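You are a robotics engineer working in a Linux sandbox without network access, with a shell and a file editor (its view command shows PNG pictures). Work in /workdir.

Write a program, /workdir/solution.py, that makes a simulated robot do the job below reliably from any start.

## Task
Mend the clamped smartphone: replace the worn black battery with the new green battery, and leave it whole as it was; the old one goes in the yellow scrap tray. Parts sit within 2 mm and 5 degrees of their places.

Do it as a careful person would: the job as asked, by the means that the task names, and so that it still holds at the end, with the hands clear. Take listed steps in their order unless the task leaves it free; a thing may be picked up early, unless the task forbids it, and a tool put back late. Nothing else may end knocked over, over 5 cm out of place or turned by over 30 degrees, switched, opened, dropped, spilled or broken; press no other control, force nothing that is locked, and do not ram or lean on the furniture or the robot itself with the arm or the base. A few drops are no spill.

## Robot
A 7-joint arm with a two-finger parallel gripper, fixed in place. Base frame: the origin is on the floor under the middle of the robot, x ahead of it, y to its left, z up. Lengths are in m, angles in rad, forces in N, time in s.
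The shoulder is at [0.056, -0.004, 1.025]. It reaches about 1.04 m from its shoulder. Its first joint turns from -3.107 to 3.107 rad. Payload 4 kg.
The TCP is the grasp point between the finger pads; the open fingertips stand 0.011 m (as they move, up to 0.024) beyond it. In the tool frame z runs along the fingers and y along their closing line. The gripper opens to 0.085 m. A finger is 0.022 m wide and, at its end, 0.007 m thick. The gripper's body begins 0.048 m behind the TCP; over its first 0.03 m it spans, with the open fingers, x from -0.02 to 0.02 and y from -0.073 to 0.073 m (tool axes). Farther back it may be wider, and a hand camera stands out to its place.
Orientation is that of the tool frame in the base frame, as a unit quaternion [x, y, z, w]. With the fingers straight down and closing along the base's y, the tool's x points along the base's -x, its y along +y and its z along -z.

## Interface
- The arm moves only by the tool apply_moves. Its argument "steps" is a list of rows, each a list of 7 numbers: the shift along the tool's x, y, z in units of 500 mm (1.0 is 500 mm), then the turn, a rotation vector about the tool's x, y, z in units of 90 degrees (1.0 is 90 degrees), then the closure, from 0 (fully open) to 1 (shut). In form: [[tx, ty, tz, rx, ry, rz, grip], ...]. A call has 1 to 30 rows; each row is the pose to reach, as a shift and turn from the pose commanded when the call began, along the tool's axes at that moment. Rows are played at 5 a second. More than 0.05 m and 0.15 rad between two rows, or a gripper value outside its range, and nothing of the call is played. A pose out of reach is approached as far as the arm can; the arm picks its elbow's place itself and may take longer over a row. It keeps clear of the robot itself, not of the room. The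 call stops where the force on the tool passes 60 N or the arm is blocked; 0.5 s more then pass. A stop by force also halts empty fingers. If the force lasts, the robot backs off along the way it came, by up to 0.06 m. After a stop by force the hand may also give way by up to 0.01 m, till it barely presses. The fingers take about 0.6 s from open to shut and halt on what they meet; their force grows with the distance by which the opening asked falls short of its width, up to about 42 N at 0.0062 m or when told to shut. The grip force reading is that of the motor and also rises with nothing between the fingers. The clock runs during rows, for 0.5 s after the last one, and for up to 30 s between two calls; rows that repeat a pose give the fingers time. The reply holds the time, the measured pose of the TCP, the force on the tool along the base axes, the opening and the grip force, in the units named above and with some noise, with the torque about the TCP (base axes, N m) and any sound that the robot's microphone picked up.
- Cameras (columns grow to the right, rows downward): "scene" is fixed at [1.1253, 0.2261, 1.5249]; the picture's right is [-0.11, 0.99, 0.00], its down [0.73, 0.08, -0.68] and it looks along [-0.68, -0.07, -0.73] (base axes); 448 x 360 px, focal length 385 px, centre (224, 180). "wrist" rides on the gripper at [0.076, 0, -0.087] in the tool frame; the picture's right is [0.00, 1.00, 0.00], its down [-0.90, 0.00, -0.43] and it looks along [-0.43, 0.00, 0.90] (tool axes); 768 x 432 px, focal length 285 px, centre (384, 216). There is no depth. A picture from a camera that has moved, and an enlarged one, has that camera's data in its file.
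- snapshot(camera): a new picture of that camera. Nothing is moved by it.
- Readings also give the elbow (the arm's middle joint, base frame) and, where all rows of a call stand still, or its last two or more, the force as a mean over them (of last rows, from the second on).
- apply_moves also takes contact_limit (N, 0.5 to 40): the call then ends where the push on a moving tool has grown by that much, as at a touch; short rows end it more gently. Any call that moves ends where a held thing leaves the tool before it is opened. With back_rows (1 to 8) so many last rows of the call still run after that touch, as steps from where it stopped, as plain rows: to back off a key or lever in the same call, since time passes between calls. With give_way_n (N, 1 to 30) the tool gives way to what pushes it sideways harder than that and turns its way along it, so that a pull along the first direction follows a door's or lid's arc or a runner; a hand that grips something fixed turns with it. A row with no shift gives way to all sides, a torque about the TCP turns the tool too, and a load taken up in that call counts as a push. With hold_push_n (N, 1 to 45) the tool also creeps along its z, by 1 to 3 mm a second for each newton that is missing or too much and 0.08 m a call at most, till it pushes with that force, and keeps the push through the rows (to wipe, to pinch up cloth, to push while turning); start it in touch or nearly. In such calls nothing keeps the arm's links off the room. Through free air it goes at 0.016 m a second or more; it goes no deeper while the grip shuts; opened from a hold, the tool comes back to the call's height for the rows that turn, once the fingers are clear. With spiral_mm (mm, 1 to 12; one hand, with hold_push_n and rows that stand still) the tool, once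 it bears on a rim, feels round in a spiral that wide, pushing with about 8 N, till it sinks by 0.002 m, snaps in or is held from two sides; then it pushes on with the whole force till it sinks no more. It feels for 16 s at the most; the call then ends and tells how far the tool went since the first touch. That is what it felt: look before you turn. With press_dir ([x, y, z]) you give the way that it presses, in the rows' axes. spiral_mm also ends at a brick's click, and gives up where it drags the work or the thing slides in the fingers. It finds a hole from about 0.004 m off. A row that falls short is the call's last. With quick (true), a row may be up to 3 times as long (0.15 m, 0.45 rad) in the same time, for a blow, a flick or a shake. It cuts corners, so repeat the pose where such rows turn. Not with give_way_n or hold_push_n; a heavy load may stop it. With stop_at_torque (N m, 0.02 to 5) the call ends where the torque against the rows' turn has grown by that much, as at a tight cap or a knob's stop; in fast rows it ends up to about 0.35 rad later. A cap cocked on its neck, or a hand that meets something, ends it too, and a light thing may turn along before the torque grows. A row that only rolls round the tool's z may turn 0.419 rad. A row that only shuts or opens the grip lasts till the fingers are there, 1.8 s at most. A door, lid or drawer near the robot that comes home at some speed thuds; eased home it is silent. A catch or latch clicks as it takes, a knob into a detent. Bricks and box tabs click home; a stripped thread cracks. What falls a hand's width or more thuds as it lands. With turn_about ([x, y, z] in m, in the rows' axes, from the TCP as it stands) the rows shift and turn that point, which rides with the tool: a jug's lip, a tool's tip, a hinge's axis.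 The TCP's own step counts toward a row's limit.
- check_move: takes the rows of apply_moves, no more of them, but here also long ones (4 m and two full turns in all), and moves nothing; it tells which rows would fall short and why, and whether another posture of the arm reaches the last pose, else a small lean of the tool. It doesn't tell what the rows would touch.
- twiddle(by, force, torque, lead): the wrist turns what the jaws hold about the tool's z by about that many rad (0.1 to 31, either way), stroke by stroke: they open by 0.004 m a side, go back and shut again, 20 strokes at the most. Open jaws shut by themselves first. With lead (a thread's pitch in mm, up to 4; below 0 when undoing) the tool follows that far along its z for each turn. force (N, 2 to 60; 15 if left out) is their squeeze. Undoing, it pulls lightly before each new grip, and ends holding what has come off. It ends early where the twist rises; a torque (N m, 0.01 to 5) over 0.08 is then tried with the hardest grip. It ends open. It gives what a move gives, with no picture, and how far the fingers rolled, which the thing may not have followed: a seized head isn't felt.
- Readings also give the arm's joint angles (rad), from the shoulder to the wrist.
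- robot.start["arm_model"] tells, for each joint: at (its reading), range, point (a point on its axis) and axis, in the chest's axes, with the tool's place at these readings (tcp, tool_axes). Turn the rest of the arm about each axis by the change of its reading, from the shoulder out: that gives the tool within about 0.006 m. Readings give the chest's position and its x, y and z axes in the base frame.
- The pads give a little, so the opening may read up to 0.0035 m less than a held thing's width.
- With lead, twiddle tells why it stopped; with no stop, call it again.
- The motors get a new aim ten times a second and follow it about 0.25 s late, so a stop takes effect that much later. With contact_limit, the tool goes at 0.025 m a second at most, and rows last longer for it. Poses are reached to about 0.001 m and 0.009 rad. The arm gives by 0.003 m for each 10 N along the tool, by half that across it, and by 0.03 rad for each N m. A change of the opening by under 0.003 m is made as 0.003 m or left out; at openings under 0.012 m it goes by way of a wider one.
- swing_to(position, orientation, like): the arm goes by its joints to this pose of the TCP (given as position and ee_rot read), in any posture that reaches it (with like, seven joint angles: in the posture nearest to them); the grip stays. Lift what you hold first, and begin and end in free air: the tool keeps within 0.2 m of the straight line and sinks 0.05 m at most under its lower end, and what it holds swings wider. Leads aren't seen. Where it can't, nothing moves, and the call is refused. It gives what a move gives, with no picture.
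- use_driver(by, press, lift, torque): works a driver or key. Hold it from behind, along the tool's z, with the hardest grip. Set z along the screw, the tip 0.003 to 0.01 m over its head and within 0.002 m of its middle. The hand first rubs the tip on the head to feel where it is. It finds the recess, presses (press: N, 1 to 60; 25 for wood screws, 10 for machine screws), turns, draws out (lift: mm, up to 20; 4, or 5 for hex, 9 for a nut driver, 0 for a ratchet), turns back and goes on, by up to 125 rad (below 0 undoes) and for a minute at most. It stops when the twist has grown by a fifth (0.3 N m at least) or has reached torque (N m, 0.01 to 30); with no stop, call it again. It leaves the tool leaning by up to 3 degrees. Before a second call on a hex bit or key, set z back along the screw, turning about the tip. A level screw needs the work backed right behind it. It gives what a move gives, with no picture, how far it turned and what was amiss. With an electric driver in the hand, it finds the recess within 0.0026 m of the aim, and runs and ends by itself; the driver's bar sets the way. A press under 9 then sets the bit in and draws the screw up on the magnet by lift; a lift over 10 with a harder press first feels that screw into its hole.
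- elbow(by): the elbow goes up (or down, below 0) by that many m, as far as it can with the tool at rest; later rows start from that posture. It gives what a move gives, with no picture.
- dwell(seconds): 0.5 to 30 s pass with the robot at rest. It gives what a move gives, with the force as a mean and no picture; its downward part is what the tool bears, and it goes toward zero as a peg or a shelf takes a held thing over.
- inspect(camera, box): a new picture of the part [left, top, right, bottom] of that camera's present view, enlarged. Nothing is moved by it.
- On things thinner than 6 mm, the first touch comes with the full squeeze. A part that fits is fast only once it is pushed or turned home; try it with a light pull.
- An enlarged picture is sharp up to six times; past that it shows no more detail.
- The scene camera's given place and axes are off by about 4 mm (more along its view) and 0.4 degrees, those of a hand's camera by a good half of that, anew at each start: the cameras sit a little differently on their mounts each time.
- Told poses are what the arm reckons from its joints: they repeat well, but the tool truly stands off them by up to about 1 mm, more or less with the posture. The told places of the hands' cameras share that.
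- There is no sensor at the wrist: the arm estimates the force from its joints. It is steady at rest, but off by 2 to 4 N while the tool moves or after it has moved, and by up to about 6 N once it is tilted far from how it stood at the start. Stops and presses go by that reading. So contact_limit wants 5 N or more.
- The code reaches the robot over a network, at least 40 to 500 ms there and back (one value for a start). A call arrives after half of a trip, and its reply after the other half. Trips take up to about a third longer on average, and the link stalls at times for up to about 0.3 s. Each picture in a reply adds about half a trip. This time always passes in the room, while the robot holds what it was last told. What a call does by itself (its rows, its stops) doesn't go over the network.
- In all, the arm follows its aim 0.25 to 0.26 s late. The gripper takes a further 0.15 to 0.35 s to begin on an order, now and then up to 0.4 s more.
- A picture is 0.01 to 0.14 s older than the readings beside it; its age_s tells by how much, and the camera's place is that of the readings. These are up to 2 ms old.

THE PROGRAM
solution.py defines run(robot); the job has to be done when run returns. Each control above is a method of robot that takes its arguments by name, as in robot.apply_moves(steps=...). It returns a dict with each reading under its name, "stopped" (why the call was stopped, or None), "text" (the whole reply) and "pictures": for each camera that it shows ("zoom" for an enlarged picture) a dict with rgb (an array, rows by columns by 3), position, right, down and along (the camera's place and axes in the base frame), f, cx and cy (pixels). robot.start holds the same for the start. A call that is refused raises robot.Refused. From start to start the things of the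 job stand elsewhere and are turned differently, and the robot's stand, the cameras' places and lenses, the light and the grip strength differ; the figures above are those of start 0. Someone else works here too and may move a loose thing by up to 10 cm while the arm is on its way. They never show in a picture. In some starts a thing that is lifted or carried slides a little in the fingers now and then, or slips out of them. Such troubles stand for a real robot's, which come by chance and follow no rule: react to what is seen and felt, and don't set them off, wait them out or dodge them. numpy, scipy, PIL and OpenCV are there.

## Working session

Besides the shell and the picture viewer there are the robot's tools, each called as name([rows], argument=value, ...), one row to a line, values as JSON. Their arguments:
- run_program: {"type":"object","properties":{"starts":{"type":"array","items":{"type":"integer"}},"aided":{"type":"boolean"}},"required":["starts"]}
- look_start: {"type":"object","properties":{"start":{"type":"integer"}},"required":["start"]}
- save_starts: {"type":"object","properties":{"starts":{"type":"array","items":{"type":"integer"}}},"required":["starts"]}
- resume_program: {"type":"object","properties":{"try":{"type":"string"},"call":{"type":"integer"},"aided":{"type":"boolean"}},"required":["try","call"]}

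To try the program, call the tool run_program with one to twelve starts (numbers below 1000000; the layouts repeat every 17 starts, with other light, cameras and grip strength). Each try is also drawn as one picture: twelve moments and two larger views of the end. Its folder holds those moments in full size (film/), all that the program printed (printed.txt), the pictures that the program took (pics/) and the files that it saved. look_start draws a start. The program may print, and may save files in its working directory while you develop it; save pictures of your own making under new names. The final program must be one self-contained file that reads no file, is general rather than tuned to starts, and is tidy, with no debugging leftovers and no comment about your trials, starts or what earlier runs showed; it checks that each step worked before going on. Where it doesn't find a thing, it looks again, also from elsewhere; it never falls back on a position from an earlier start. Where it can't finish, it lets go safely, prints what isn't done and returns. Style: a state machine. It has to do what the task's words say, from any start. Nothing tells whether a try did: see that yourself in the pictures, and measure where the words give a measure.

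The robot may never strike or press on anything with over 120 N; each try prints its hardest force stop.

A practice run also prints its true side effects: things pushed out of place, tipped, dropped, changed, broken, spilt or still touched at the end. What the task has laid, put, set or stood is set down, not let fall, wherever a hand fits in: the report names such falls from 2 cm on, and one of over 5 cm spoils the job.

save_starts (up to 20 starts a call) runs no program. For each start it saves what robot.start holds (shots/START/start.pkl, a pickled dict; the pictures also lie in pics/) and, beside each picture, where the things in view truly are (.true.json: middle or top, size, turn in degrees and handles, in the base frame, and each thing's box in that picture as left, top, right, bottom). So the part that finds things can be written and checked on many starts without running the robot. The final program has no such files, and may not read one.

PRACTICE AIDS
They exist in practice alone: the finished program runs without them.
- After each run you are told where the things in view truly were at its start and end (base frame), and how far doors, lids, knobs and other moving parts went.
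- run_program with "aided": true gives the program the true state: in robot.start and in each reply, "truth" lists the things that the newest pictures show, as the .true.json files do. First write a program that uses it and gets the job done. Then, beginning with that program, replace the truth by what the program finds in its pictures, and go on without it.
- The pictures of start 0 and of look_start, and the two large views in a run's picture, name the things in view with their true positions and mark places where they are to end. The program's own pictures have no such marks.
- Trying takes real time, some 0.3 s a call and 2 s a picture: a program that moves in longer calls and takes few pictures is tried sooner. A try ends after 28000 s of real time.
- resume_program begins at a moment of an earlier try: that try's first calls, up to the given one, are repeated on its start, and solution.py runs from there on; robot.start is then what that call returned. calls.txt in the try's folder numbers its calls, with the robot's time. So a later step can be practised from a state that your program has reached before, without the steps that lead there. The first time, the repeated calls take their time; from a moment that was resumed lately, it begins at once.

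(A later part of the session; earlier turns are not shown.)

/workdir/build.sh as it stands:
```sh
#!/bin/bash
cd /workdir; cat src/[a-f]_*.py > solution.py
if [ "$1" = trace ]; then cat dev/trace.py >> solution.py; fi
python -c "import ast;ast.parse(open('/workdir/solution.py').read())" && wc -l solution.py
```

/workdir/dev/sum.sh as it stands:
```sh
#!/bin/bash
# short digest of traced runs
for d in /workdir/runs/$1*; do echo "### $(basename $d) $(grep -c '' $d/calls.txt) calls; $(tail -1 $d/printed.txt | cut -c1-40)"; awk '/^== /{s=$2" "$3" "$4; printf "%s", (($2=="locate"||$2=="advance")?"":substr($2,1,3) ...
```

run_program(starts=[312,313,314,315,316,317,318,319,320,321,322,307], aided=true)

```text
start 312: the program ran to its end; ended at 589 s after 413 calls; force stops 0; side effects: none; picture: runs/041_start312/film.png
truly, at the start (base frame, m): new green battery middle [0.654, 0.299, 0.764], turned -58.0 degrees; phone back cover middle [0.562, 0.407, 0.797], turned -45.0 degrees; yellow scrap tray top [0.738, 0.2, 0.766], turned -46.0 degrees
truly, at the end (base frame, m): phone back cover middle [0.562, 0.407, 0.797], turned -45.0 degrees; worn black battery middle [0.737, 0.2, 0.768], turned -46.0 degrees; yellow scrap tray top [0.738, 0.2, 0.766], turned -46.0 degrees; scrap tray middle [0.738, 0.2, 0.772], turned -46.0 degrees; phone leaflet middle [0.909, 0.063, 0.829], turned -45.0 degrees; screen cloth middle [1.026, 0.245, 0.761], its own corners [[0.918, 0.243, 0.761], [1.025, 0.141, 0.761], [1.129, 0.245, 0.761], [1.022, 0.347, 0.761]], 100% lying open; UV lamp start key middle [1.015, 0.397, 0.842], slid to -0.0 (shut 0.0, open 0.001); water bottle cap middle [1.114, 0.131, 0.927], turned -45.0 degrees; water bottle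 middle [1.114, 0.131, 0.846], turned -45.0 degrees; UV lamp drawer middle [1.015, 0.499, 0.78], slid to 0.0 (shut 0.0, open 0.165)
truly, parts that move: tester charge key slides from 0 (shut) to 1 (open) mm: -0 at the start, -0 to -0 on the way, -0 at the end; battery tester switch turns from -14 (shut) to 14 (open) degrees: -14 at the start, -14 to -14 on the way, -14 at the end; UV lamp start key slides from 0 (shut) to 1 (open) mm: -0 at the start, -0 to -0 on the way, -0 at the end; UV lamp drawer slides from 0 (shut) to 165 (open) mm: 0 at the start, 0 to 0 on the way, 0 at the end
Done: the new battery is in, the phone is whole, the worn battery is in the scrap tray.

start 313: the program ran to its end; ended at 420 s after 381 calls; force stops 0; side effects: none; picture: runs/041_start313/film.png
truly, at the start (base frame, m): new green battery middle [0.483, 0.33, 0.771], turned -44.0 degrees; phone back cover middle [0.421, 0.477, 0.797], turned -45.0 degrees; yellow scrap tray top [0.599, 0.272, 0.766], turned -47.0 degrees; scrap tray middle [0.599, 0.272, 0.772], turned -47.0 degrees
truly, at the end (base frame, m): phone back cover middle [0.421, 0.477, 0.797], turned -45.0 degrees; worn black battery middle [0.599, 0.272, 0.768], turned -47.0 degrees; yellow scrap tray top [0.599, 0.272, 0.766], turned -47.0 degrees; scrap tray middle [0.599, 0.272, 0.772], turned -47.0 degrees; phone leaflet middle [0.774, 0.136, 0.829], turned -42.0 degrees; screen cloth middle [0.884, 0.316, 0.761], its own corners [[0.777, 0.314, 0.761], [0.884, 0.212, 0.761], [0.988, 0.316, 0.761], [0.881, 0.418, 0.761]], 100% lying open; UV lamp start key middle [0.873, 0.468, 0.842], slid to -0.0 (shut 0.0, open 0.001); battery tester switch middle [0.684, 0.613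, 0.786], turned to -14.0 degrees (shut -14.0, open 14.0); water bottle cap middle [0.972, 0.202, 0.927], turned -45.0 degrees; water bottle middle [0.972, 0.202, 0.846], turned -45.0 degrees; UV lamp drawer middle [0.873, 0.57, 0.78], slid to 0.0 (shut 0.0, open 0.165)
truly, parts that move: tester charge key slides from 0 (shut) to 1 (open) mm: -0 at the start, -0 to -0 on the way, -0 at the end; battery tester switch turns from -14 (shut) to 14 (open) degrees: -14 at the start, -14 to -14 on the way, -14 at the end; warming plate switch turns from -14 (shut) to 14 (open) degrees: -14 at the start, -14 to -14 on the way, -14 at the end; warming plate dial turns from 0 (shut) to 180 (open) degrees: 0 at the start, 0 to 0 on the way, 0 at the end; tester contact lid turns from 0 (shut) to 105 (open) degrees: -0 at the start, -0 to -0 on the way, -0 at the end; UV lamp start key slides from 0 (shut) to 1 (open) mm: -0 at the start, -0 to -0 on the way, -0 at the end; UV lamp drawer slides from 0 (shut) to 165 (open) mm: 0 at the start, 0 to 0 on the way, 0 at the end; ultrasonic bath start key slides from 0 (shut) to 1 (open) mm: -0 at the start, -0 to -0 on the way, -0 at the end
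Done: the new battery is in, the phone is whole, the worn battery is in the scrap tray.

start 314: the program ran to its end; ended at 596 s after 418 calls; force stops 0; side effects: none; picture: runs/041_start314/film.png
truly, at the start (base frame, m): new green battery middle [0.615, 0.258, 0.764], turned -44.0 degrees; phone back cover middle [0.527, 0.371, 0.797], turned -45.0 degrees; yellow scrap tray top [0.698, 0.163, 0.766], turned -48.0 degrees; scrap tray middle [0.698, 0.163, 0.772], turned -48.0 degrees
truly, at the end (base frame, m): phone back cover middle [0.527, 0.371, 0.797], turned -45.0 degrees; worn black battery middle [0.698, 0.164, 0.768], turned -48.0 degrees; yellow scrap tray top [0.698, 0.163, 0.766], turned -48.0 degrees; scrap tray middle [0.698, 0.163, 0.772], turned -48.0 degrees; phone leaflet middle [0.873, 0.028, 0.829], turned -45.0 degrees; screen cloth middle [0.99, 0.21, 0.761], its own corners [[0.883, 0.208, 0.761], [0.99, 0.106, 0.761], [1.094, 0.21, 0.761], [0.987, 0.312, 0.761]], 100% lying open; UV lamp start key middle [0.979, 0.362, 0.842], slid to -0.0 (shut 0.0, open 0.001); battery tester switch middle [0.79, 0.507, 0.786], turned to -14.0 degrees (shut -14.0, open 14.0); water bottle cap middle [1.078, 0.096, 0.927], turned -45.0 degrees; water bottle middle [1.078, 0.096, 0.846], turned -45.0 degrees; tester charge key middle [0.763, 0.536, 0.786], slid to -0.0 (shut 0.0, open 0.001); UV lamp drawer middle [0.98, 0.464, 0.78], slid to 0.0 (shut 0.0, open 0.165)
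truly, parts that move: tester charge key slides from 0 (shut) to 1 (open) mm: -0 at the start, -0 to -0 on the way, -0 at the end; battery tester switch turns from -14 (shut) to 14 (open) degrees: -14 at the start, -14 to -14 on the way, -14 at the end; warming plate switch turns from -14 (shut) to 14 (open) degrees: -14 at the start, -14 to -14 on the way, -14 at the end; warming plate dial turns from 0 (shut) to 180 (open) degrees: 0 at the start, 0 to 0 on the way, 0 at the end; UV lamp start key slides from 0 (shut) to 1 (open) mm: -0 at the start, -0 to -0 on the way, -0 at the end; UV lamp drawer slides from 0 (shut) to 165 (open) mm: 0 at the start, 0 to 0 on the way, 0 at the end
Done: the new battery is in, the phone is whole, the worn battery is in the scrap tray.

start 315: the program ran to its end; ended at 534 s after 431 calls; force stops 0; side effects: none; picture: runs/041_start315/film.png
truly, at the start (base frame, m): new green battery middle [0.55, 0.254, 0.764], turned -31.0 degrees; phone back cover middle [0.456, 0.371, 0.797], turned -45.0 degrees; yellow scrap tray top [0.632, 0.178, 0.766], turned -48.0 degrees; scrap tray middle [0.632, 0.178, 0.772], turned -48.0 degrees; phone leaflet middle [0.798, 0.018, 0.829], turned -46.0 degrees
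truly, at the end (base frame, m): phone back cover middle [0.456, 0.371, 0.797], turned -45.0 degrees; worn black battery middle [0.632, 0.178, 0.768], turned -48.0 degrees; yellow scrap tray top [0.632, 0.178, 0.766], turned -48.0 degrees; scrap tray middle [0.632, 0.178, 0.772], turned -48.0 degrees; phone leaflet middle [0.798, 0.018, 0.829], turned -46.0 degrees; screen cloth middle [0.92, 0.21, 0.761], its own corners [[0.812, 0.208, 0.761], [0.919, 0.106, 0.761], [1.023, 0.21, 0.761], [0.916, 0.312, 0.761]], 100% lying open; UV lamp start key middle [0.908, 0.362, 0.842], slid to -0.0 (shut 0.0, open 0.001); battery tester switch middle [0.719, 0.507, 0.786], turned to -14.0 degrees (shut -14.0, open 14.0); water bottle cap middle [1.008, 0.096, 0.927], turned -45.0 degrees; tester charge key middle [0.692, 0.536, 0.786], slid to -0.0 (shut 0.0, open 0.001); water bottle middle [1.008, 0.096, 0.846], turned -45.0 degrees; UV lamp drawer middle [0.909, 0.464, 0.78], slid to 0.0 (shut 0.0, open 0.165); UV curing lamp middle [0.933, 0.488, 0.812], turned -45.0 degrees
truly, parts that move: tester charge key slides from 0 (shut) to 1 (open) mm: -0 at the start, -0 to -0 on the way, -0 at the end; battery tester switch turns from -14 (shut) to 14 (open) degrees: -14 at the start, -14 to -14 on the way, -14 at the end; warming plate switch turns from -14 (shut) to 14 (open) degrees: -14 at the start, -14 to -14 on the way, -14 at the end; tester contact lid turns from 0 (shut) to 105 (open) degrees: -0 at the start, -0 to -0 on the way, -0 at the end; UV lamp start key slides from 0 (shut) to 1 (open) mm: -0 at the start, -0 to -0 on the way, -0 at the end; UV lamp drawer slides from 0 (shut) to 165 (open) mm: 0 at the start, 0 to 0 on the way, 0 at the end
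back cover: it no longer seems to lie where it was seen
Done: the new battery is in, the phone is whole, the worn battery is in the scrap tray.

start 316: the program ran to its end; ended at 629 s after 400 calls; force stops 0; side effects: none; picture: runs/041_start316/film.png
truly, at the start (base frame, m): new green battery middle [0.544, 0.313, 0.769], turned -48.0 degrees; phone back cover middle [0.456, 0.442, 0.797], turned -45.0 degrees; yellow scrap tray top [0.646, 0.248, 0.766], turned -43.0 degrees; scrap tray middle [0.646, 0.248, 0.772], turned -43.0 degrees
truly, at the end (base frame, m): phone back cover middle [0.456, 0.442, 0.797], turned -45.0 degrees; worn black battery middle [0.645, 0.248, 0.768], turned -43.0 degrees; yellow scrap tray top [0.646, 0.248, 0.766], turned -43.0 degrees; scrap tray middle [0.646, 0.248, 0.772], turned -43.0 degrees; phone leaflet middle [0.803, 0.098, 0.829], turned -45.0 degrees; screen cloth middle [0.92, 0.28, 0.761], its own corners [[0.812, 0.278, 0.761], [0.919, 0.176, 0.761], [1.023, 0.28, 0.761], [0.916, 0.382, 0.761]], 100% lying open; UV lamp start key middle [0.909, 0.432, 0.842], slid to -0.0 (shut 0.0, open 0.001); battery tester switch middle [0.719, 0.578, 0.786], turned to -14.0 degrees (shut -14.0, open 14.0); water bottle cap middle [1.008, 0.166, 0.927], turned -45.0 degrees; water bottle middle [1.008, 0.166, 0.846], turned -45.0 degrees; tester charge key middle [0.692, 0.606, 0.786], slid to -0.0 (shut 0.0, open 0.001); UV lamp drawer middle [0.909, 0.534, 0.78], slid to 0.0 (shut 0.0, open 0.165); UV curing lamp middle [0.933, 0.559, 0.812], turned -45.0 degrees
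truly, parts that move: tester charge key slides from 0 (shut) to 1 (open) mm: -0 at the start, -0 to -0 on the way, -0 at the end; battery tester switch turns from -14 (shut) to 14 (open) degrees: -14 at the start, -14 to -14 on the way, -14 at the end; warming plate switch turns from -14 (shut) to 14 (open) degrees: -14 at the start, -14 to -14 on the way, -14 at the end; tester contact lid turns from 0 (shut) to 105 (open) degrees: -0 at the start, -0 to -0 on the way, -0 at the end; UV lamp start key slides from 0 (shut) to 1 (open) mm: -0 at the start, -0 to -0 on the way, -0 at the end; UV lamp drawer slides from 0 (shut) to 165 (open) mm: 0 at the start, 0 to 0 on the way, 0 at the end
back cover: it no longer seems to lie where it was seen
Done: the new battery is in, the phone is whole, the worn battery is in the scrap tray.

start 317: the program ran to its end; ended at 494 s after 417 calls; force stops 0; side effects: none; picture: runs/041_start317/film.png
truly, at the start (base frame, m): new green battery middle [0.51, 0.291, 0.764], turned -49.0 degrees; phone back cover middle [0.421, 0.407, 0.797], turned -45.0 degrees; yellow scrap tray top [0.588, 0.202, 0.766], turned -45.0 degrees
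truly, at the end (base frame, m): phone back cover middle [0.421, 0.407, 0.797], turned -45.0 degrees; worn black battery middle [0.597, 0.211, 0.768], turned -36.0 degrees; yellow scrap tray top [0.588, 0.202, 0.766], turned -45.0 degrees; scrap tray middle [0.588, 0.202, 0.772], turned -45.0 degrees; phone leaflet middle [0.767, 0.058, 0.829], turned -47.0 degrees; screen cloth middle [0.884, 0.245, 0.761], its own corners [[0.777, 0.243, 0.761], [0.884, 0.141, 0.761], [0.988, 0.245, 0.761], [0.881, 0.347, 0.761]], 100% lying open; water bottle middle [0.972, 0.131, 0.846], turned -45.0 degrees; UV lamp drawer middle [0.874, 0.499, 0.78], slid to 0.0 (shut 0.0, open 0.165); UV curing lamp middle [0.898, 0.523, 0.812], turned -45.0 degrees
truly, parts that move: tester charge key slides from 0 (shut) to 1 (open) mm: -0 at the start, -0 to -0 on the way, -0 at the end; battery tester switch turns from -14 (shut) to 14 (open) degrees: -14 at the start, -14 to -14 on the way, -14 at the end; tester contact lid turns from 0 (shut) to 105 (open) degrees: -0 at the start, -0 to -0 on the way, -0 at the end; warming plate switch turns from -14 (shut) to 14 (open) degrees: -14 at the start, -14 to -14 on the way, -14 at the end; UV lamp drawer slides from 0 (shut) to 165 (open) mm: 0 at the start, 0 to 0 on the way, 0 at the end; UV lamp start key slides from 0 (shut) to 1 (open) mm: -0 at the start, -0 to -0 on the way, -0 at the end
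worn battery: it slipped out of the fingers
Done: the new battery is in, the phone is whole, the worn battery is in the scrap tray.

start 318: the program ran to its end; ended at 476 s after 388 calls; force stops 0; side effects: none; picture: runs/041_start318/film.png
truly, at the start (base frame, m): new green battery middle [0.649, 0.259, 0.769], turned -63.0 degrees; phone back cover middle [0.527, 0.371, 0.797], turned -45.0 degrees; yellow scrap tray top [0.704, 0.162, 0.766], turned -44.0 degrees; scrap tray middle [0.704, 0.162, 0.772], turned -44.0 degrees
truly, at the end (base frame, m): phone back cover middle [0.527, 0.371, 0.797], turned -45.0 degrees; worn black battery middle [0.704, 0.163, 0.768], turned -44.0 degrees; yellow scrap tray top [0.704, 0.162, 0.766], turned -44.0 degrees; scrap tray middle [0.704, 0.162, 0.772], turned -44.0 degrees; phone leaflet middle [0.873, 0.028, 0.829], turned -45.0 degrees; screen cloth middle [0.99, 0.21, 0.761], its own corners [[0.883, 0.208, 0.761], [0.99, 0.106, 0.761], [1.094, 0.21, 0.761], [0.987, 0.312, 0.761]], 100% lying open; UV lamp start key middle [0.979, 0.362, 0.842], slid to -0.0 (shut 0.0, open 0.001); water bottle cap middle [1.078, 0.096, 0.927], turned -45.0 degrees; battery tester switch middle [0.79, 0.507, 0.786], turned to -14.0 degrees (shut -14.0, open 14.0); water bottle middle [1.078, 0.096, 0.846], turned -45.0 degrees; UV lamp drawer middle [0.98, 0.464, 0.78], slid to 0.0 (shut 0.0, open 0.165)
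truly, parts that move: tester charge key slides from 0 (shut) to 1 (open) mm: -0 at the start, -0 to -0 on the way, -0 at the end; battery tester switch turns from -14 (shut) to 14 (open) degrees: -14 at the start, -14 to -14 on the way, -14 at the end; warming plate switch turns from -14 (shut) to 14 (open) degrees: -14 at the start, -14 to -14 on the way, -14 at the end; warming plate dial turns from 0 (shut) to 180 (open) degrees: 0 at the start, 0 to 0 on the way, 0 at the end; tester contact lid turns from 0 (shut) to 105 (open) degrees: -0 at the start, -0 to -0 on the way, -0 at the end; UV lamp start key slides from 0 (shut) to 1 (open) mm: -0 at the start, -0 to -0 on the way, -0 at the end; UV lamp drawer slides from 0 (shut) to 165 (open) mm: 0 at the start, 0 to 0 on the way, 0 at the end; bit case lid turns from 0 (shut) to 120 (open) degrees: -0 at the start, -0 to -0 on the way, -0 at the end
Done: the new battery is in, the phone is whole, the worn battery is in the scrap tray.

start 319: the program ran to its end; ended at 427 s after 385 calls; force stops 0; side effects: none; picture: runs/041_start319/film.png
truly, at the start (base frame, m): new green battery middle [0.53, 0.283, 0.771], turned -45.0 degrees; phone back cover middle [0.456, 0.442, 0.797], turned -45.0 degrees; yellow scrap tray top [0.642, 0.252, 0.766], turned -43.0 degrees; scrap tray middle [0.642, 0.252, 0.772], turned -43.0 degrees; phone leaflet middle [0.803, 0.099, 0.829], turned -45.0 degrees
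truly, at the end (base frame, m): phone back cover middle [0.456, 0.442, 0.797], turned -45.0 degrees; worn black battery middle [0.642, 0.251, 0.768], turned -43.0 degrees; yellow scrap tray top [0.642, 0.252, 0.766], turned -43.0 degrees; scrap tray middle [0.642, 0.252, 0.772], turned -43.0 degrees; phone leaflet middle [0.803, 0.099, 0.829], turned -45.0 degrees; screen cloth middle [0.92, 0.28, 0.761], its own corners [[0.812, 0.278, 0.761], [0.919, 0.177, 0.761], [1.023, 0.281, 0.761], [0.916, 0.383, 0.761]], 100% lying open; water bottle cap middle [1.008, 0.167, 0.927], turned -45.0 degrees; water bottle middle [1.008, 0.167, 0.846], turned -45.0 degrees; UV lamp drawer middle [0.909, 0.535, 0.78], slid to 0.0 (shut 0.0, open 0.165); UV curing lamp middle [0.933, 0.559, 0.812], turned -45.0 degrees
truly, parts that move: battery tester switch turns from -14 (shut) to 14 (open) degrees: -14 at the start, -14 to -14 on the way, -14 at the end; tester charge key slides from 0 (shut) to 1 (open) mm: -0 at the start, -0 to -0 on the way, -0 at the end; tester contact lid turns from 0 (shut) to 105 (open) degrees: -0 at the start, -0 to -0 on the way, -0 at the end; UV lamp drawer slides from 0 (shut) to 165 (open) mm: 0 at the start, 0 to 0 on the way, 0 at the end; UV lamp start key slides from 0 (shut) to 1 (open) mm: -0 at the start, -0 to -0 on the way, -0 at the end
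Done: the new battery is in, the phone is whole, the worn battery is in the scrap tray.

start 320: the program ran to its end; ended at 482 s after 422 calls; force stops 0; side effects: none; picture: runs/041_start320/film.png
truly, at the start (base frame, m): new green battery middle [0.583, 0.237, 0.771], turned -49.0 degrees; phone back cover middle [0.527, 0.371, 0.797], turned -45.0 degrees; yellow scrap tray top [0.714, 0.175, 0.766], turned -49.0 degrees; scrap tray middle [0.714, 0.175, 0.772], turned -49.0 degrees; white phone middle [0.527, 0.612, 0.764], turned 45.0 degrees
truly, at the end (base frame, m): phone back cover middle [0.527, 0.371, 0.797], turned -45.0 degrees; worn black battery middle [0.715, 0.176, 0.768], turned -49.0 degrees; yellow scrap tray top [0.714, 0.175, 0.766], turned -49.0 degrees; scrap tray middle [0.714, 0.175, 0.772], turned -49.0 degrees; phone leaflet middle [0.87, 0.027, 0.829], turned -43.0 degrees; screen cloth middle [0.99, 0.21, 0.761], its own corners [[0.883, 0.208, 0.761], [0.99, 0.106, 0.761], [1.094, 0.21, 0.761], [0.987, 0.312, 0.761]], 100% lying open; UV lamp start key middle [0.979, 0.362, 0.842], slid to -0.0 (shut 0.0, open 0.001); battery tester switch middle [0.79, 0.507, 0.786], turned to -14.0 degrees (shut -14.0, open 14.0); water bottle cap middle [1.078, 0.096, 0.927], turned -45.0 degrees; water bottle middle [1.078, 0.096, 0.846], turned -45.0 degrees; UV lamp drawer middle [0.98, 0.464, 0.78], slid to 0.0 (shut 0.0, open 0.165); UV curing lamp middle [1.004, 0.488, 0.812], turned -45.0 degrees
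truly, parts that move: battery tester switch turns from -14 (shut) to 14 (open) degrees: -14 at the start, -14 to -14 on the way, -14 at the end; warming plate switch turns from -14 (shut) to 14 (open) degrees: -14 at the start, -14 to -14 on the way, -14 at the end; warming plate dial turns from 0 (shut) to 180 (open) degrees: 0 at the start, 0 to 0 on the way, 0 at the end; tester charge key slides from 0 (shut) to 1 (open) mm: -0 at the start, -0 to -0 on the way, -0 at the end; tester contact lid turns from 0 (shut) to 105 (open) degrees: -0 at the start, -0 to -0 on the way, -0 at the end; UV lamp start key slides from 0 (shut) to 1 (open) mm: -0 at the start, -0 to -0 on the way, -0 at the end; UV lamp drawer slides from 0 (shut) to 165 (open) mm: 0 at the start, 0 to 0 on the way, 0 at the end; bit case lid turns from 0 (shut) to 120 (open) degrees: -0 at the start, -0 to -0 on the way, -0 at the end
coil plate: it slipped out of the fingers
Done: the new battery is in, the phone is whole, the worn battery is in the scrap tray.

start 321: the program ran to its end; ended at 749 s after 591 calls; force stops 0; side effects: none; picture: runs/041_start321/film.png
truly, at the start (base frame, m): new green battery middle [0.653, 0.352, 0.768], turned -54.0 degrees; phone back cover middle [0.562, 0.478, 0.797], turned -45.0 degrees; yellow scrap tray top [0.736, 0.273, 0.766], turned -39.0 degrees
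truly, at the end (base frame, m): phone back cover middle [0.562, 0.478, 0.797], turned -45.0 degrees; worn black battery middle [0.735, 0.273, 0.768], turned -35.0 degrees; yellow scrap tray top [0.736, 0.273, 0.766], turned -39.0 degrees; scrap tray middle [0.736, 0.273, 0.772], turned -39.0 degrees; phone leaflet middle [0.909, 0.134, 0.829], turned -45.0 degrees; screen cloth middle [1.026, 0.316, 0.761], its own corners [[0.918, 0.314, 0.761], [1.025, 0.212, 0.761], [1.129, 0.316, 0.761], [1.022, 0.418, 0.761]], 100% lying open; battery tester switch middle [0.825, 0.613, 0.786], turned to -14.0 degrees (shut -14.0, open 14.0); water bottle cap middle [1.114, 0.202, 0.927], turned -45.0 degrees; tester charge key middle [0.798, 0.642, 0.786], slid to -0.0 (shut 0.0, open 0.001); water bottle middle [1.114, 0.202, 0.846], turned -45.0 degrees; UV lamp drawer middle [1.015, 0.57, 0.78], slid to 0.0 (shut 0.0, open 0.165)
truly, parts that move: tester charge key slides from 0 (shut) to 1 (open) mm: -0 at the start, -0 to -0 on the way, -0 at the end; battery tester switch turns from -14 (shut) to 14 (open) degrees: -14 at the start, -14 to -14 on the way, -14 at the end; UV lamp start key slides from 0 (shut) to 1 (open) mm: -0 at the start, -0 to -0 on the way, -0 at the end; UV lamp drawer slides from 0 (shut) to 165 (open) mm: 0 at the start, 0 to 0 on the way, 0 at the end
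worn battery: it slipped out of the fingers
coil plate: it slipped out of the fingers
coil plate: it slipped out of the fingers
Done: the new battery is in, the phone is whole, the worn battery is in the scrap tray.

start 322: the program ran to its end; ended at 417 s after 378 calls; force stops 0; side effects: none; picture: runs/041_start322/film.png
truly, at the start (base frame, m): new green battery middle [0.481, 0.328, 0.771], turned -38.0 degrees; phone back cover middle [0.421, 0.477, 0.797], turned -45.0 degrees; yellow scrap tray top [0.585, 0.274, 0.766], turned -45.0 degrees; scrap tray middle [0.585, 0.274, 0.772], turned -45.0 degrees; phone leaflet middle [0.767, 0.134, 0.829], turned -45.0 degrees
truly, at the end (base frame, m): phone back cover middle [0.421, 0.477, 0.797], turned -45.0 degrees; worn black battery middle [0.584, 0.275, 0.768], turned -45.0 degrees; yellow scrap tray top [0.585, 0.274, 0.766], turned -45.0 degrees; scrap tray middle [0.585, 0.274, 0.772], turned -45.0 degrees; phone leaflet middle [0.767, 0.134, 0.829], turned -45.0 degrees; screen cloth middle [0.884, 0.316, 0.761], its own corners [[0.777, 0.314, 0.761], [0.884, 0.212, 0.761], [0.988, 0.316, 0.761], [0.881, 0.418, 0.761]], 100% lying open; UV lamp start key middle [0.873, 0.468, 0.842], slid to -0.0 (shut 0.0, open 0.001); battery tester switch middle [0.684, 0.613, 0.786], turned to -14.0 degrees (shut -14.0, open 14.0); water bottle cap middle [0.972, 0.202, 0.927], turned -45.0 degrees; tester charge key middle [0.657, 0.642, 0.786], slid to -0.0 (shut 0.0, open 0.001); water bottle middle [0.972, 0.202, 0.846], turned -45.0 degrees; UV lamp drawer middle [0.873, 0.57, 0.78], slid to 0.0 (shut 0.0, open 0.165)
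truly, parts that move: tester charge key slides from 0 (shut) to 1 (open) mm: -0 at the start, -0 to -0 on the way, -0 at the end; battery tester switch turns from -14 (shut) to 14 (open) degrees: -14 at the start, -14 to -14 on the way, -14 at the end; tester contact lid turns from 0 (shut) to 105 (open) degrees: -0 at the start, -0 to -0 on the way, -0 at the end; UV lamp start key slides from 0 (shut) to 1 (open) mm: -0 at the start, -0 to -0 on the way, -0 at the end; UV lamp drawer slides from 0 (shut) to 165 (open) mm: 0 at the start, 0 to 0 on the way, 0 at the end
Done: the new battery is in, the phone is whole, the worn battery is in the scrap tray.

start 307: the program ran to its end; ended at 440 s after 402 calls; force stops 0; side effects: none; picture: runs/041_start307/film.png
truly, at the start (base frame, m): new green battery middle [0.597, 0.278, 0.768], turned -59.0 degrees; phone back cover middle [0.491, 0.407, 0.797], turned -45.0 degrees; yellow scrap tray top [0.682, 0.221, 0.766], turned -48.0 degrees
truly, at the end (base frame, m): phone back cover middle [0.491, 0.407, 0.797], turned -45.0 degrees; worn black battery middle [0.681, 0.222, 0.768], turned -48.0 degrees; yellow scrap tray top [0.682, 0.221, 0.766], turned -48.0 degrees; scrap tray middle [0.682, 0.221, 0.772], turned -48.0 degrees; phone leaflet middle [0.833, 0.063, 0.829], turned -46.0 degrees; screen cloth middle [0.955, 0.245, 0.761], its own corners [[0.848, 0.243, 0.761], [0.954, 0.141, 0.761], [1.059, 0.245, 0.761], [0.952, 0.347, 0.761]], 100% lying open; water bottle cap middle [1.043, 0.131, 0.927], turned -45.0 degrees; water bottle middle [1.043, 0.131, 0.846], turned -45.0 degrees; UV lamp drawer middle [0.944, 0.499, 0.78], slid to 0.0 (shut 0.0, open 0.165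); UV curing lamp middle [0.969, 0.523, 0.812], turned -45.0 degrees
truly, parts that move: tester charge key slides from 0 (shut) to 1 (open) mm: -0 at the start, -0 to -0 on the way, -0 at the end; battery tester switch turns from -14 (shut) to 14 (open) degrees: -14 at the start, -14 to -14 on the way, -14 at the end; warming plate switch turns from -14 (shut) to 14 (open) degrees: -14 at the start, -14 to -14 on the way, -14 at the end; warming plate dial turns from 0 (shut) to 180 (open) degrees: 0 at the start, 0 to 0 on the way, 0 at the end; tester contact lid turns from 0 (shut) to 105 (open) degrees: -0 at the start, -0 to -0 on the way, -0 at the end; UV lamp drawer slides from 0 (shut) to 165 (open) mm: 0 at the start, 0 to 0 on the way, 0 at the end; UV lamp start key slides from 0 (shut) to 1 (open) mm: -0 at the start, -0 to -0 on the way, -0 at the end
Done: the new battery is in, the phone is whole, the worn battery is in the scrap tray.
```

```bash
cd /workdir; dev/sum.sh 041 | paste - - | sed 's/^### 041_start//; s/ calls; Done[^\t]*\t/ /'; for d in runs/041*; do s=$(grep -o 'heard: [a-z, ]*' $d/trace.txt | sed 's/heard: //; s/stopped.*//' | tr -d ' ' | tr '\n' ' '); [ "$s" != "pop pop pop snap snap snap " ] && echo $(basename $d) $s; done; for r in 315 316; do grep -B8 -A12 "no longer" runs/041_start$r/trace.txt | grep -v "^    mv" | cut -c1-150; done
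```

```text
307 402 surbc ASIDE grawb lifwb laywb granb lifnb laynb granb lifnb insnb prenb CLOSE 
312 413 surbc ASIDE grawb lifwb laywb granb lifnb {unseen} laynb granb lifnb insnb prenb CLOSE 
313 381 surbc ASIDE grawb lifwb laywb granb lifnb insnb prenb CLOSE 
314 418 surbc ASIDE grawb lifwb laywb granb lifnb laynb granb lifnb insnb prenb CLOSE 
315 431 surbc ASIDE grawb lifwb laywb granb lifnb laynb granb lifnb insnb prenb gract lifct insct prect gracp lifcp inscp precp grabc [it no longer seems to lie where it was s] recbc grabc lifbc insbc prebc 
316 400 surbc ASIDE grawb lifwb laywb granb lifnb insnb prenb gract lifct insct prect gracp lifcp inscp precp grabc [it no longer seems to lie where it was s] recbc grabc lifbc insbc prebc 
317 417 surbc ASIDE grawb lifwb laywb [it slipped out of the fingers] recwb granb lifnb {unseen} laynb granb lifnb insnb prenb CLOSE 
318 388 surbc ASIDE grawb lifwb laywb granb lifnb insnb prenb CLOSE 
319 385 surbc ASIDE grawb lifwb laywb granb lifnb insnb prenb CLOSE 
320 422 surbc grabc lifbc laybc gracp lifcp laycp [it slipped out of the fingers] reccp gracp lifcp laycp gract lifct layct grawb lifwb laywb granb lifnb insnb prenb CLOSE 
321 591 surbc ASIDE grawb lifwb laywb [it slipped out of the fingers] recwb grawb lifwb laywb granb lifnb laynb granb lifnb insnb prenb gract lifct insct prect gracp lifcp inscp laycp gracp lifcp inscp [it slipped out of the fingers] reccp gracp lifcp laycp gracp lifcp inscp [it slipped out of the fingers] reccp gracp lifcp inscp precp grabc lifbc insbc prebc 
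322 378 surbc ASIDE grawb lifwb laywb granb lifnb insnb prenb CLOSE 
  measured back cover (-179.2 -9.7 -0.3 | 0.1 0.0 -89.6)
== grasp back cover t=449.2 call=362
  plan ('(-179.2 -13.7 33.9 | -0.0 -0.0 -89.6)', 35.6, np.float64(43.6), np.float64(4.4)) 0.0s
      TRUE phone back cover (-166.9 -38.1 -0.7 | 0.0 -0.0 -88.0) tilt 0
     fit back cover 1 (-179.2 -9.7 -0.3 | 0.1 0.0 -89.6) -> (-180.0 -8.5 -0.3 | 0.1 0.0 -93.1) q 0.04
!! MISHAP it no longer seems to lie where it was seen
== recover back cover t=456.0 call=367
== locate back cover t=457.8 call=368 [ 1.   0.8 -0.1  1.4  0.1  1.  -0.4]
     fit back cover 1 (-179.2 -9.7 -0.3 | 0.1 0.0 -89.6) -> (-179.1 -9.7 -0.3 | -0.2 -0.4 -88.8) q 0.01
     fit back cover 2 (-179.1 -9.7 -0.3 | -0.2 -0.4 -88.8) -> (-179.0 -9.1 -0.2 | -1.3 0.4 -89.1) q 0.01
     fit back cover 1 (-175.4 -32.4 -0.3 | -0.0 -0.0 -97.5) -> (-166.2 -37.1 0.1 | 0.2 -0.0 -88.2) q 0.96
     fit back cover 2 (-166.2 -37.1 0.1 | 0.2 -0.0 -88.2) -> (-166.1 -37.2 -0.2 | 0.2 -0.1 -88.2) q 0.97
  measured back cover (-179.9 -9.8 -0.4 | 0.1 0.1 -90.0)
== grasp back cover t=513.6 call=330
  plan ('(-179.9 -13.8 33.8 | -0.0 -0.0 -90.0)', 35.6, np.float64(43.6), np.float64(4.4)) 0.0s
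      TRUE phone back cover (-150.1 -4.5 0.2 | 0.0 -0.0 -89.9) tilt 0
     fit back cover 1 (-179.9 -9.8 -0.4 | 0.1 0.1 -90.0) -> (-176.6 -10.1 -0.4 | 0.1 0.1 -89.7) q 0.02
!! MISHAP it no longer seems to lie where it was seen
== recover back cover t=522.1 call=335
== locate back cover t=524.5 call=336 [ 1.1  0.9 -0.   1.1  0.   1.1 -0.4]
     fit back cover 1 (-179.9 -9.8 -0.4 | 0.1 0.1 -90.0) -> (-176.8 -3.5 -0.7 | 0.3 -1.0 -90.2) q 0.08
     fit back cover 2 (-176.8 -3.5 -0.7 | 0.3 -1.0 -90.2) -> (-177.2 -3.9 -0.6 | 1.0 -0.1 -90.0) q 0.07
     fit back cover 1 (-157.3 -6.0 -0.4 | -0.0 -0.0 -97.4) -> (-149.8 -3.8 -0.5 | 0.4 -0.3 -90.0) q 0.98
     fit back cover 2 (-149.8 -3.8 -0.5 | 0.4 -0.3 -90.0) -> (-149.9 -3.8 -0.4 | 0.4 -0.2 -90.0) q 0.98
```

```bash
cd /workdir; cat dev/drop.py dev/mkdrop.sh; dev/mkdrop.sh "('battery','plate','cover','connector')" 77
```

```text
# ======== development: drop each part once on its way (not part of the final program)
_DROP = __DROP__
_dropped = []; _rng = [None]
_travel = Arm.travel
def _t(self, target, height, stride=40.0):
    j = _J[0]
    if j is not None and self.held_width and np.linalg.norm((target - self.aim)[:2, 3]) > 60:
        key = (j.part.name, j.goal)
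        if _rng[0] is None: _rng[0] = np.random.default_rng(int(self.robot.start['pictures']['scene']['rgb'].sum()) + __SEED__)
        if _dropped.count(key) < 2 and any(k in j.part.name for k in _DROP):
            _dropped.append(key); r = _rng[0]
            if self.aim[2, 3] < height - 2: self.shift(UP * (height - self.aim[2, 3]), stride=stride)
            mid = self.path(self.aim, moved(target, UP * max(0, height - target[2, 3])), 20)[r.integers(2, 19)]
            mid = mid @ pose((r.normal(0, 5), r.normal(0, 7), -3), r.normal(0, 1, 3) * (0.06, 0.06, 0.1))
            self.move(mid, stride)
            _L('## DROP', j.part.name, _rel(self.tool @ j.grip))
            o, h = self.opening, self.held_width; self.held_width = None
            self.set_opening(self.width + 8); self.settle(); self.set_opening(o); self.held_width = h
            self.play([self.aim])
    return _travel(self, target, height, stride)
Arm.travel = _t
#!/bin/bash
cd /workdir; ./build.sh trace; sed "s/__DROP__/$1/; s/__SEED__/${2:-0}/" dev/drop.py >> solution.py
1394 solution.py
```

run_program(starts=[330,332,334,338,341,343], aided=true)

```text
start 330: the program ran to its end; ended at 879 s after 771 calls; force stops 0; side effects: none; picture: runs/042_start330/film.png
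truly, at the start (base frame, m): new green battery middle [0.483, 0.33, 0.771], turned -44.0 degrees; phone back cover middle [0.421, 0.477, 0.797], turned -45.0 degrees; yellow scrap tray top [0.599, 0.272, 0.766], turned -47.0 degrees
truly, at the end (base frame, m): phone back cover middle [0.421, 0.477, 0.797], turned -45.0 degrees; worn black battery middle [0.599, 0.273, 0.768], turned -48.0 degrees; yellow scrap tray top [0.599, 0.272, 0.766], turned -47.0 degrees; scrap tray middle [0.599, 0.272, 0.772], turned -47.0 degrees; phone leaflet middle [0.774, 0.136, 0.829], turned -42.0 degrees; screen cloth middle [0.884, 0.316, 0.761], its own corners [[0.777, 0.314, 0.761], [0.884, 0.212, 0.761], [0.988, 0.316, 0.761], [0.881, 0.418, 0.761]], 100% lying open; battery tester switch middle [0.684, 0.613, 0.786], turned to -14.0 degrees (shut -14.0, open 14.0); water bottle cap middle [0.972, 0.202, 0.927], turned -45.0 degrees; water bottle middle [0.972, 0.202, 0.846], turned -45.0 degrees; UV lamp drawer middle [0.873, 0.57, 0.78], slid to 0.0 (shut 0.0, open 0.165)
truly, parts that move: tester charge key slides from 0 (shut) to 1 (open) mm: -0 at the start, -0 to -0 on the way, -0 at the end; battery tester switch turns from -14 (shut) to 14 (open) degrees: -14 at the start, -14 to -14 on the way, -14 at the end; warming plate switch turns from -14 (shut) to 14 (open) degrees: -14 at the start, -14 to -14 on the way, -14 at the end; warming plate dial turns from 0 (shut) to 180 (open) degrees: 0 at the start, 0 to 0 on the way, 0 at the end; tester contact lid turns from 0 (shut) to 105 (open) degrees: -0 at the start, -0 to -0 on the way, -0 at the end; UV lamp drawer slides from 0 (shut) to 165 (open) mm: 0 at the start, 0 to 0 on the way, 0 at the end;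 UV lamp start key slides from 0 (shut) to 1 (open) mm: -0 at the start, -0 to -0 on the way, -0 at the end
back cover: it slipped out of the fingers
coil plate: it slipped out of the fingers
coil plate: it slipped out of the fingers
worn battery: it slipped out of the fingers
worn battery: it slipped out of the fingers
new battery: it slipped out of the fingers
coil plate: it slipped out of the fingers
back cover: it slipped out of the fingers
back cover: it slipped out of the fingers
back cover: it slipped out of the fingers
Done: the new battery is in, the phone is whole, the worn battery is in the scrap tray.

start 332: the program ran to its end; ended at 937 s after 827 calls; force stops 0; side effects: none; picture: runs/042_start332/film.png
truly, at the start (base frame, m): new green battery middle [0.55, 0.254, 0.764], turned -31.0 degrees; phone back cover middle [0.456, 0.371, 0.797], turned -45.0 degrees; yellow scrap tray top [0.632, 0.178, 0.766], turned -48.0 degrees; scrap tray middle [0.632, 0.178, 0.772], turned -48.0 degrees
truly, at the end (base frame, m): phone back cover middle [0.456, 0.371, 0.797], turned -45.0 degrees; worn black battery middle [0.632, 0.178, 0.768], turned -48.0 degrees; yellow scrap tray top [0.632, 0.178, 0.766], turned -48.0 degrees; scrap tray middle [0.632, 0.178, 0.772], turned -48.0 degrees; phone leaflet middle [0.798, 0.018, 0.829], turned -46.0 degrees; screen cloth middle [0.92, 0.21, 0.761], its own corners [[0.812, 0.208, 0.761], [0.919, 0.106, 0.761], [1.023, 0.21, 0.761], [0.916, 0.312, 0.761]], 100% lying open; battery tester switch middle [0.719, 0.507, 0.786], turned to -14.0 degrees (shut -14.0, open 14.0); water bottle cap middle [1.008, 0.096, 0.927], turned -45.0 degrees; water bottle middle [1.008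, 0.096, 0.846], turned -45.0 degrees; UV lamp drawer middle [0.909, 0.464, 0.78], slid to 0.0 (shut 0.0, open 0.165); UV curing lamp middle [0.933, 0.488, 0.812], turned -45.0 degrees
truly, parts that move: tester charge key slides from 0 (shut) to 1 (open) mm: -0 at the start, -0 to -0 on the way, -0 at the end; battery tester switch turns from -14 (shut) to 14 (open) degrees: -14 at the start, -14 to -14 on the way, -14 at the end; warming plate switch turns from -14 (shut) to 14 (open) degrees: -14 at the start, -14 to -14 on the way, -14 at the end; warming plate dial turns from 0 (shut) to 180 (open) degrees: 0 at the start, 0 to 0 on the way, 0 at the end; tester contact lid turns from 0 (shut) to 105 (open) degrees: -0 at the start, -0 to -0 on the way, -0 at the end; UV lamp drawer slides from 0 (shut) to 165 (open) mm: 0 at the start, 0 to 0 on the way, 0 at the end; UV lamp start key slides from 0 (shut) to 1 (open) mm: -0 at the start, -0 to -0 on the way, -0 at the end
back cover: it slipped out of the fingers
back cover: it slipped out of the fingers
coil plate: it slipped out of the fingers
coil plate: it slipped out of the fingers
worn battery: it slipped out of the fingers
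worn battery: it slipped out of the fingers
new battery: it slipped out of the fingers
new battery: it slipped out of the fingers
coil plate: it slipped out of the fingers
back cover: it slipped out of the fingers
back cover: it slipped out of the fingers
Done: the new battery is in, the phone is whole, the worn battery is in the scrap tray.

start 334: the program ran to its end; ended at 924 s after 835 calls; force stops 0; side effects: none; picture: runs/042_start334/film.png
truly, at the start (base frame, m): new green battery middle [0.51, 0.291, 0.764], turned -49.0 degrees; phone back cover middle [0.421, 0.407, 0.797], turned -45.0 degrees; yellow scrap tray top [0.588, 0.202, 0.766], turned -45.0 degrees; white phone middle [0.421, 0.647, 0.764], turned 45.0 degrees
truly, at the end (base frame, m): phone back cover middle [0.421, 0.407, 0.797], turned -45.0 degrees; worn black battery middle [0.588, 0.202, 0.768], turned -46.0 degrees; yellow scrap tray top [0.588, 0.202, 0.766], turned -45.0 degrees; scrap tray middle [0.588, 0.202, 0.772], turned -45.0 degrees; phone leaflet middle [0.767, 0.058, 0.829], turned -47.0 degrees; screen cloth middle [0.884, 0.245, 0.761], its own corners [[0.777, 0.243, 0.761], [0.884, 0.141, 0.761], [0.988, 0.245, 0.761], [0.881, 0.347, 0.761]], 100% lying open; UV lamp start key middle [0.873, 0.397, 0.842], slid to -0.0 (shut 0.0, open 0.001); battery tester switch middle [0.684, 0.542, 0.786], turned to -14.0 degrees (shut -14.0, open 14.0); water bottle cap middle [0.972, 0.131, 0.927], turned -45.0 degrees; water bottle middle [0.972, 0.131, 0.846], turned -45.0 degrees; UV lamp drawer middle [0.874, 0.499, 0.78], slid to 0.0 (shut 0.0, open 0.165)
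truly, parts that move: tester charge key slides from 0 (shut) to 1 (open) mm: -0 at the start, -0 to -0 on the way, -0 at the end; battery tester switch turns from -14 (shut) to 14 (open) degrees: -14 at the start, -14 to -14 on the way, -14 at the end; warming plate switch turns from -14 (shut) to 14 (open) degrees: -14 at the start, -14 to -14 on the way, -14 at the end; warming plate dial turns from 0 (shut) to 180 (open) degrees: 0 at the start, 0 to 0 on the way, 0 at the end; tester contact lid turns from 0 (shut) to 105 (open) degrees: -0 at the start, -0 to -0 on the way, -0 at the end; UV lamp start key slides from 0 (shut) to 1 (open) mm: -0 at the start, -0 to -0 on the way, -0 at the end; UV lamp drawer slides from 0 (shut) to 165 (open) mm: 0 at the start, 0 to 0 on the way, 0 at the end; bit case lid turns from 0 (shut) to 120 (open) degrees: -0 at the start, -0 to -0 on the way, -0 at the end
back cover: it slipped out of the fingers
back cover: it slipped out of the fingers
coil plate: it slipped out of the fingers
coil plate: it slipped out of the fingers
worn battery: it slipped out of the fingers
worn battery: it slipped out of the fingers
new battery: it slipped out of the fingers
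new battery: it slipped out of the fingers
coil plate: it slipped out of the fingers
back cover: it slipped out of the fingers
back cover: it slipped out of the fingers
Done: the new battery is in, the phone is whole, the worn battery is in the scrap tray.

start 338: the program ran to its end; ended at 1034 s after 788 calls; force stops 0; side effects: none; picture: runs/042_start338/film.png
truly, at the start (base frame, m): new green battery middle [0.653, 0.352, 0.768], turned -54.0 degrees; phone back cover middle [0.562, 0.478, 0.797], turned -45.0 degrees; yellow scrap tray top [0.736, 0.273, 0.766], turned -39.0 degrees
truly, at the end (base frame, m): phone back cover middle [0.562, 0.478, 0.797], turned -45.0 degrees; worn black battery middle [0.734, 0.273, 0.768], turned -36.0 degrees; yellow scrap tray top [0.736, 0.273, 0.766], turned -39.0 degrees; scrap tray middle [0.736, 0.273, 0.772], turned -39.0 degrees; phone leaflet middle [0.909, 0.134, 0.829], turned -45.0 degrees; screen cloth middle [1.026, 0.316, 0.761], its own corners [[0.918, 0.314, 0.761], [1.025, 0.212, 0.761], [1.129, 0.316, 0.761], [1.022, 0.418, 0.761]], 100% lying open; battery tester switch middle [0.825, 0.613, 0.786], turned to -14.0 degrees (shut -14.0, open 14.0); water bottle middle [1.114, 0.202, 0.846], turned -45.0 degrees
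truly, parts that move: tester charge key slides from 0 (shut) to 1 (open) mm: -0 at the start, -0 to -0 on the way, -0 at the end; battery tester switch turns from -14 (shut) to 14 (open) degrees: -14 at the start, -14 to -14 on the way, -14 at the end; UV lamp start key slides from 0 (shut) to 1 (open) mm: -0 at the start, -0 to -0 on the way, -0 at the end; UV lamp drawer slides from 0 (shut) to 165 (open) mm: 0 at the start, 0 to 0 on the way, 0 at the end
back cover: it slipped out of the fingers
back cover: it slipped out of the fingers
coil plate: it slipped out of the fingers
coil plate: it slipped out of the fingers
connector: the fingers did not close on it
worn battery: it slipped out of the fingers
worn battery: it slipped out of the fingers
new battery: it slipped out of the fingers
new battery: it slipped out of the fingers
coil plate: it slipped out of the fingers
back cover: it slipped out of the fingers
back cover: it slipped out of the fingers
Done: the new battery is in, the phone is whole, the worn battery is in the scrap tray.

start 341: the program ran to its end; ended at 1339 s after 897 calls; force stops 0; side effects: none; picture: runs/042_start341/film.png
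truly, at the start (base frame, m): new green battery middle [0.596, 0.279, 0.768], turned -59.0 degrees; phone back cover middle [0.491, 0.407, 0.797], turned -45.0 degrees; yellow scrap tray top [0.682, 0.221, 0.766], turned -48.0 degrees; scrap tray middle [0.682, 0.221, 0.772], turned -48.0 degrees
truly, at the end (base frame, m): new green battery middle [0.563, 0.25, 0.771], turned -45.0 degrees; battery connector middle [0.445, 0.43, 0.793], turned -45.0 degrees; charging coil plate middle [0.282, 0.568, 0.77], turned -135.0 degrees; phone back cover middle [0.358, 0.527, 0.773], turned -135.0 degrees; worn black battery middle [0.705, 0.241, 0.768], turned -50.0 degrees; yellow scrap tray top [0.682, 0.221, 0.766], turned -48.0 degrees; scrap tray middle [0.682, 0.221, 0.772], turned -48.0 degrees; phone leaflet middle [0.833, 0.063, 0.829], turned -46.0 degrees; screen cloth middle [0.955, 0.245, 0.761], its own corners [[0.847, 0.243, 0.761], [0.954, 0.141, 0.761], [1.058, 0.246, 0.761], [0.952, 0.347, 0.761]], 100% lying open; white phone middle [0.491, 0.647, 0.764], turned 45.0 degrees
truly, parts that move: tester charge key slides from 0 (shut) to 1 (open) mm: -0 at the start, -0 to -0 on the way, -0 at the end; warming plate switch turns from -14 (shut) to 14 (open) degrees: -14 at the start, -14 to -14 on the way, -14 at the end; warming plate dial turns from 0 (shut) to 180 (open) degrees: 0 at the start, 0 to 0 on the way, 0 at the end; battery tester switch turns from -14 (shut) to 14 (open) degrees: -14 at the start, -14 to -14 on the way, -14 at the end; tester contact lid turns from 0 (shut) to 105 (open) degrees: -0 at the start, -0 to -0 on the way, -0 at the end; UV lamp drawer slides from 0 (shut) to 165 (open) mm: 0 at the start, 0 to 0 on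 the way, 0 at the end; UV lamp start key slides from 0 (shut) to 1 (open) mm: -0 at the start, -0 to -0 on the way, -0 at the end; bit case lid turns from 0 (shut) to 120 (open) degrees: -0 at the start, -0 to -0 on the way, -0 at the end
back cover: it slipped out of the fingers
coil plate: it slipped out of the fingers
coil plate: it slipped out of the fingers
worn battery: it slipped out of the fingers
worn battery: it slipped out of the fingers
new battery: it slipped out of the fingers
new battery: it slipped out of the fingers
new battery: it slipped out of the fingers
new battery: it slipped out of the fingers
Not done: the new battery is not pressed home in the phone.
Not done: the connector is not pressed home in the phone.
Not done: the coil plate is not pressed home in the phone.
Not done: the back cover is not pressed home in the phone.
Not done: the worn battery is not put in the scrap tray.

start 343: the program ran to its end; ended at 923 s after 775 calls; force stops 0; side effects: none; picture: runs/042_start343/film.png
truly, at the start (base frame, m): new green battery middle [0.451, 0.349, 0.768], turned -64.0 degrees; phone back cover middle [0.35, 0.477, 0.797], turned -45.0 degrees; yellow scrap tray top [0.545, 0.285, 0.766], turned -47.0 degrees; scrap tray middle [0.545, 0.285, 0.772], turned -47.0 degrees; phone leaflet middle [0.696, 0.134, 0.829], turned -45.0 degrees; UV lamp start key middle [0.802, 0.468, 0.842], slid to -0.0 (shut 0.0, open 0.001); screen cloth middle [0.814, 0.316, 0.761], its own corners [[0.706, 0.314, 0.761], [0.813, 0.212, 0.761], [0.917, 0.316, 0.761], [0.81, 0.418, 0.761]], 100% lying open; battery tester switch middle [0.613, 0.613, 0.786], turned to -14.0 degrees (shut -14.0, open 14.0); water bottle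 cap middle [0.901, 0.202, 0.927], turned -45.0 degrees
truly, at the end (base frame, m): phone back cover middle [0.35, 0.477, 0.797], turned -45.0 degrees; worn black battery middle [0.544, 0.286, 0.768], turned -47.0 degrees; yellow scrap tray top [0.545, 0.285, 0.766], turned -47.0 degrees; scrap tray middle [0.545, 0.285, 0.772], turned -47.0 degrees; phone leaflet middle [0.696, 0.134, 0.829], turned -45.0 degrees; screen cloth middle [0.814, 0.316, 0.761], its own corners [[0.706, 0.314, 0.761], [0.813, 0.212, 0.761], [0.917, 0.316, 0.761], [0.81, 0.418, 0.761]], 100% lying open; UV lamp start key middle [0.802, 0.468, 0.842], slid to -0.0 (shut 0.0, open 0.001); battery tester switch middle [0.613, 0.613, 0.786], turned to -14.0 degrees (shut -14.0, open 14.0); water bottle cap middle [0.901, 0.202, 0.927], turned -45.0 degrees; water bottle middle [0.901, 0.202, 0.846], turned -45.0 degrees; tester charge key middle [0.586, 0.642, 0.786], slid to -0.0 (shut 0.0, open 0.001); UV lamp drawer middle [0.803, 0.57, 0.78], slid to 0.0 (shut 0.0, open 0.165); UV curing lamp middle [0.827, 0.594, 0.812], turned -45.0 degrees
truly, parts that move: UV lamp start key slides from 0 (shut) to 1 (open) mm: -0 at the start, -0 to -0 on the way, -0 at the end; battery tester switch turns from -14 (shut) to 14 (open) degrees: -14 at the start, -14 to -14 on the way, -14 at the end; tester charge key slides from 0 (shut) to 1 (open) mm: -0 at the start, -0 to -0 on the way, -0 at the end; tester contact lid turns from 0 (shut) to 105 (open) degrees: -0 at the start, -0 to -0 on the way, -0 at the end; warming plate switch turns from -14 (shut) to 14 (open) degrees: -14 at the start, -14 to -14 on the way, -14 at the end; warming plate dial turns from 0 (shut) to 180 (open) degrees: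 0 at the start, 0 to 0 on the way, 0 at the end; UV lamp drawer slides from 0 (shut) to 165 (open) mm: 0 at the start, 0 to 0 on the way, 0 at the end
back cover: it slipped out of the fingers
back cover: it slipped out of the fingers
coil plate: it slipped out of the fingers
worn battery: it slipped out of the fingers
new battery: it slipped out of the fingers
new battery: it slipped out of the fingers
new battery: it slipped out of the fingers
coil plate: it slipped out of the fingers
back cover: it slipped out of the fingers
back cover: it slipped out of the fingers
Done: the new battery is in, the phone is whole, the worn battery is in the scrap tray.
```

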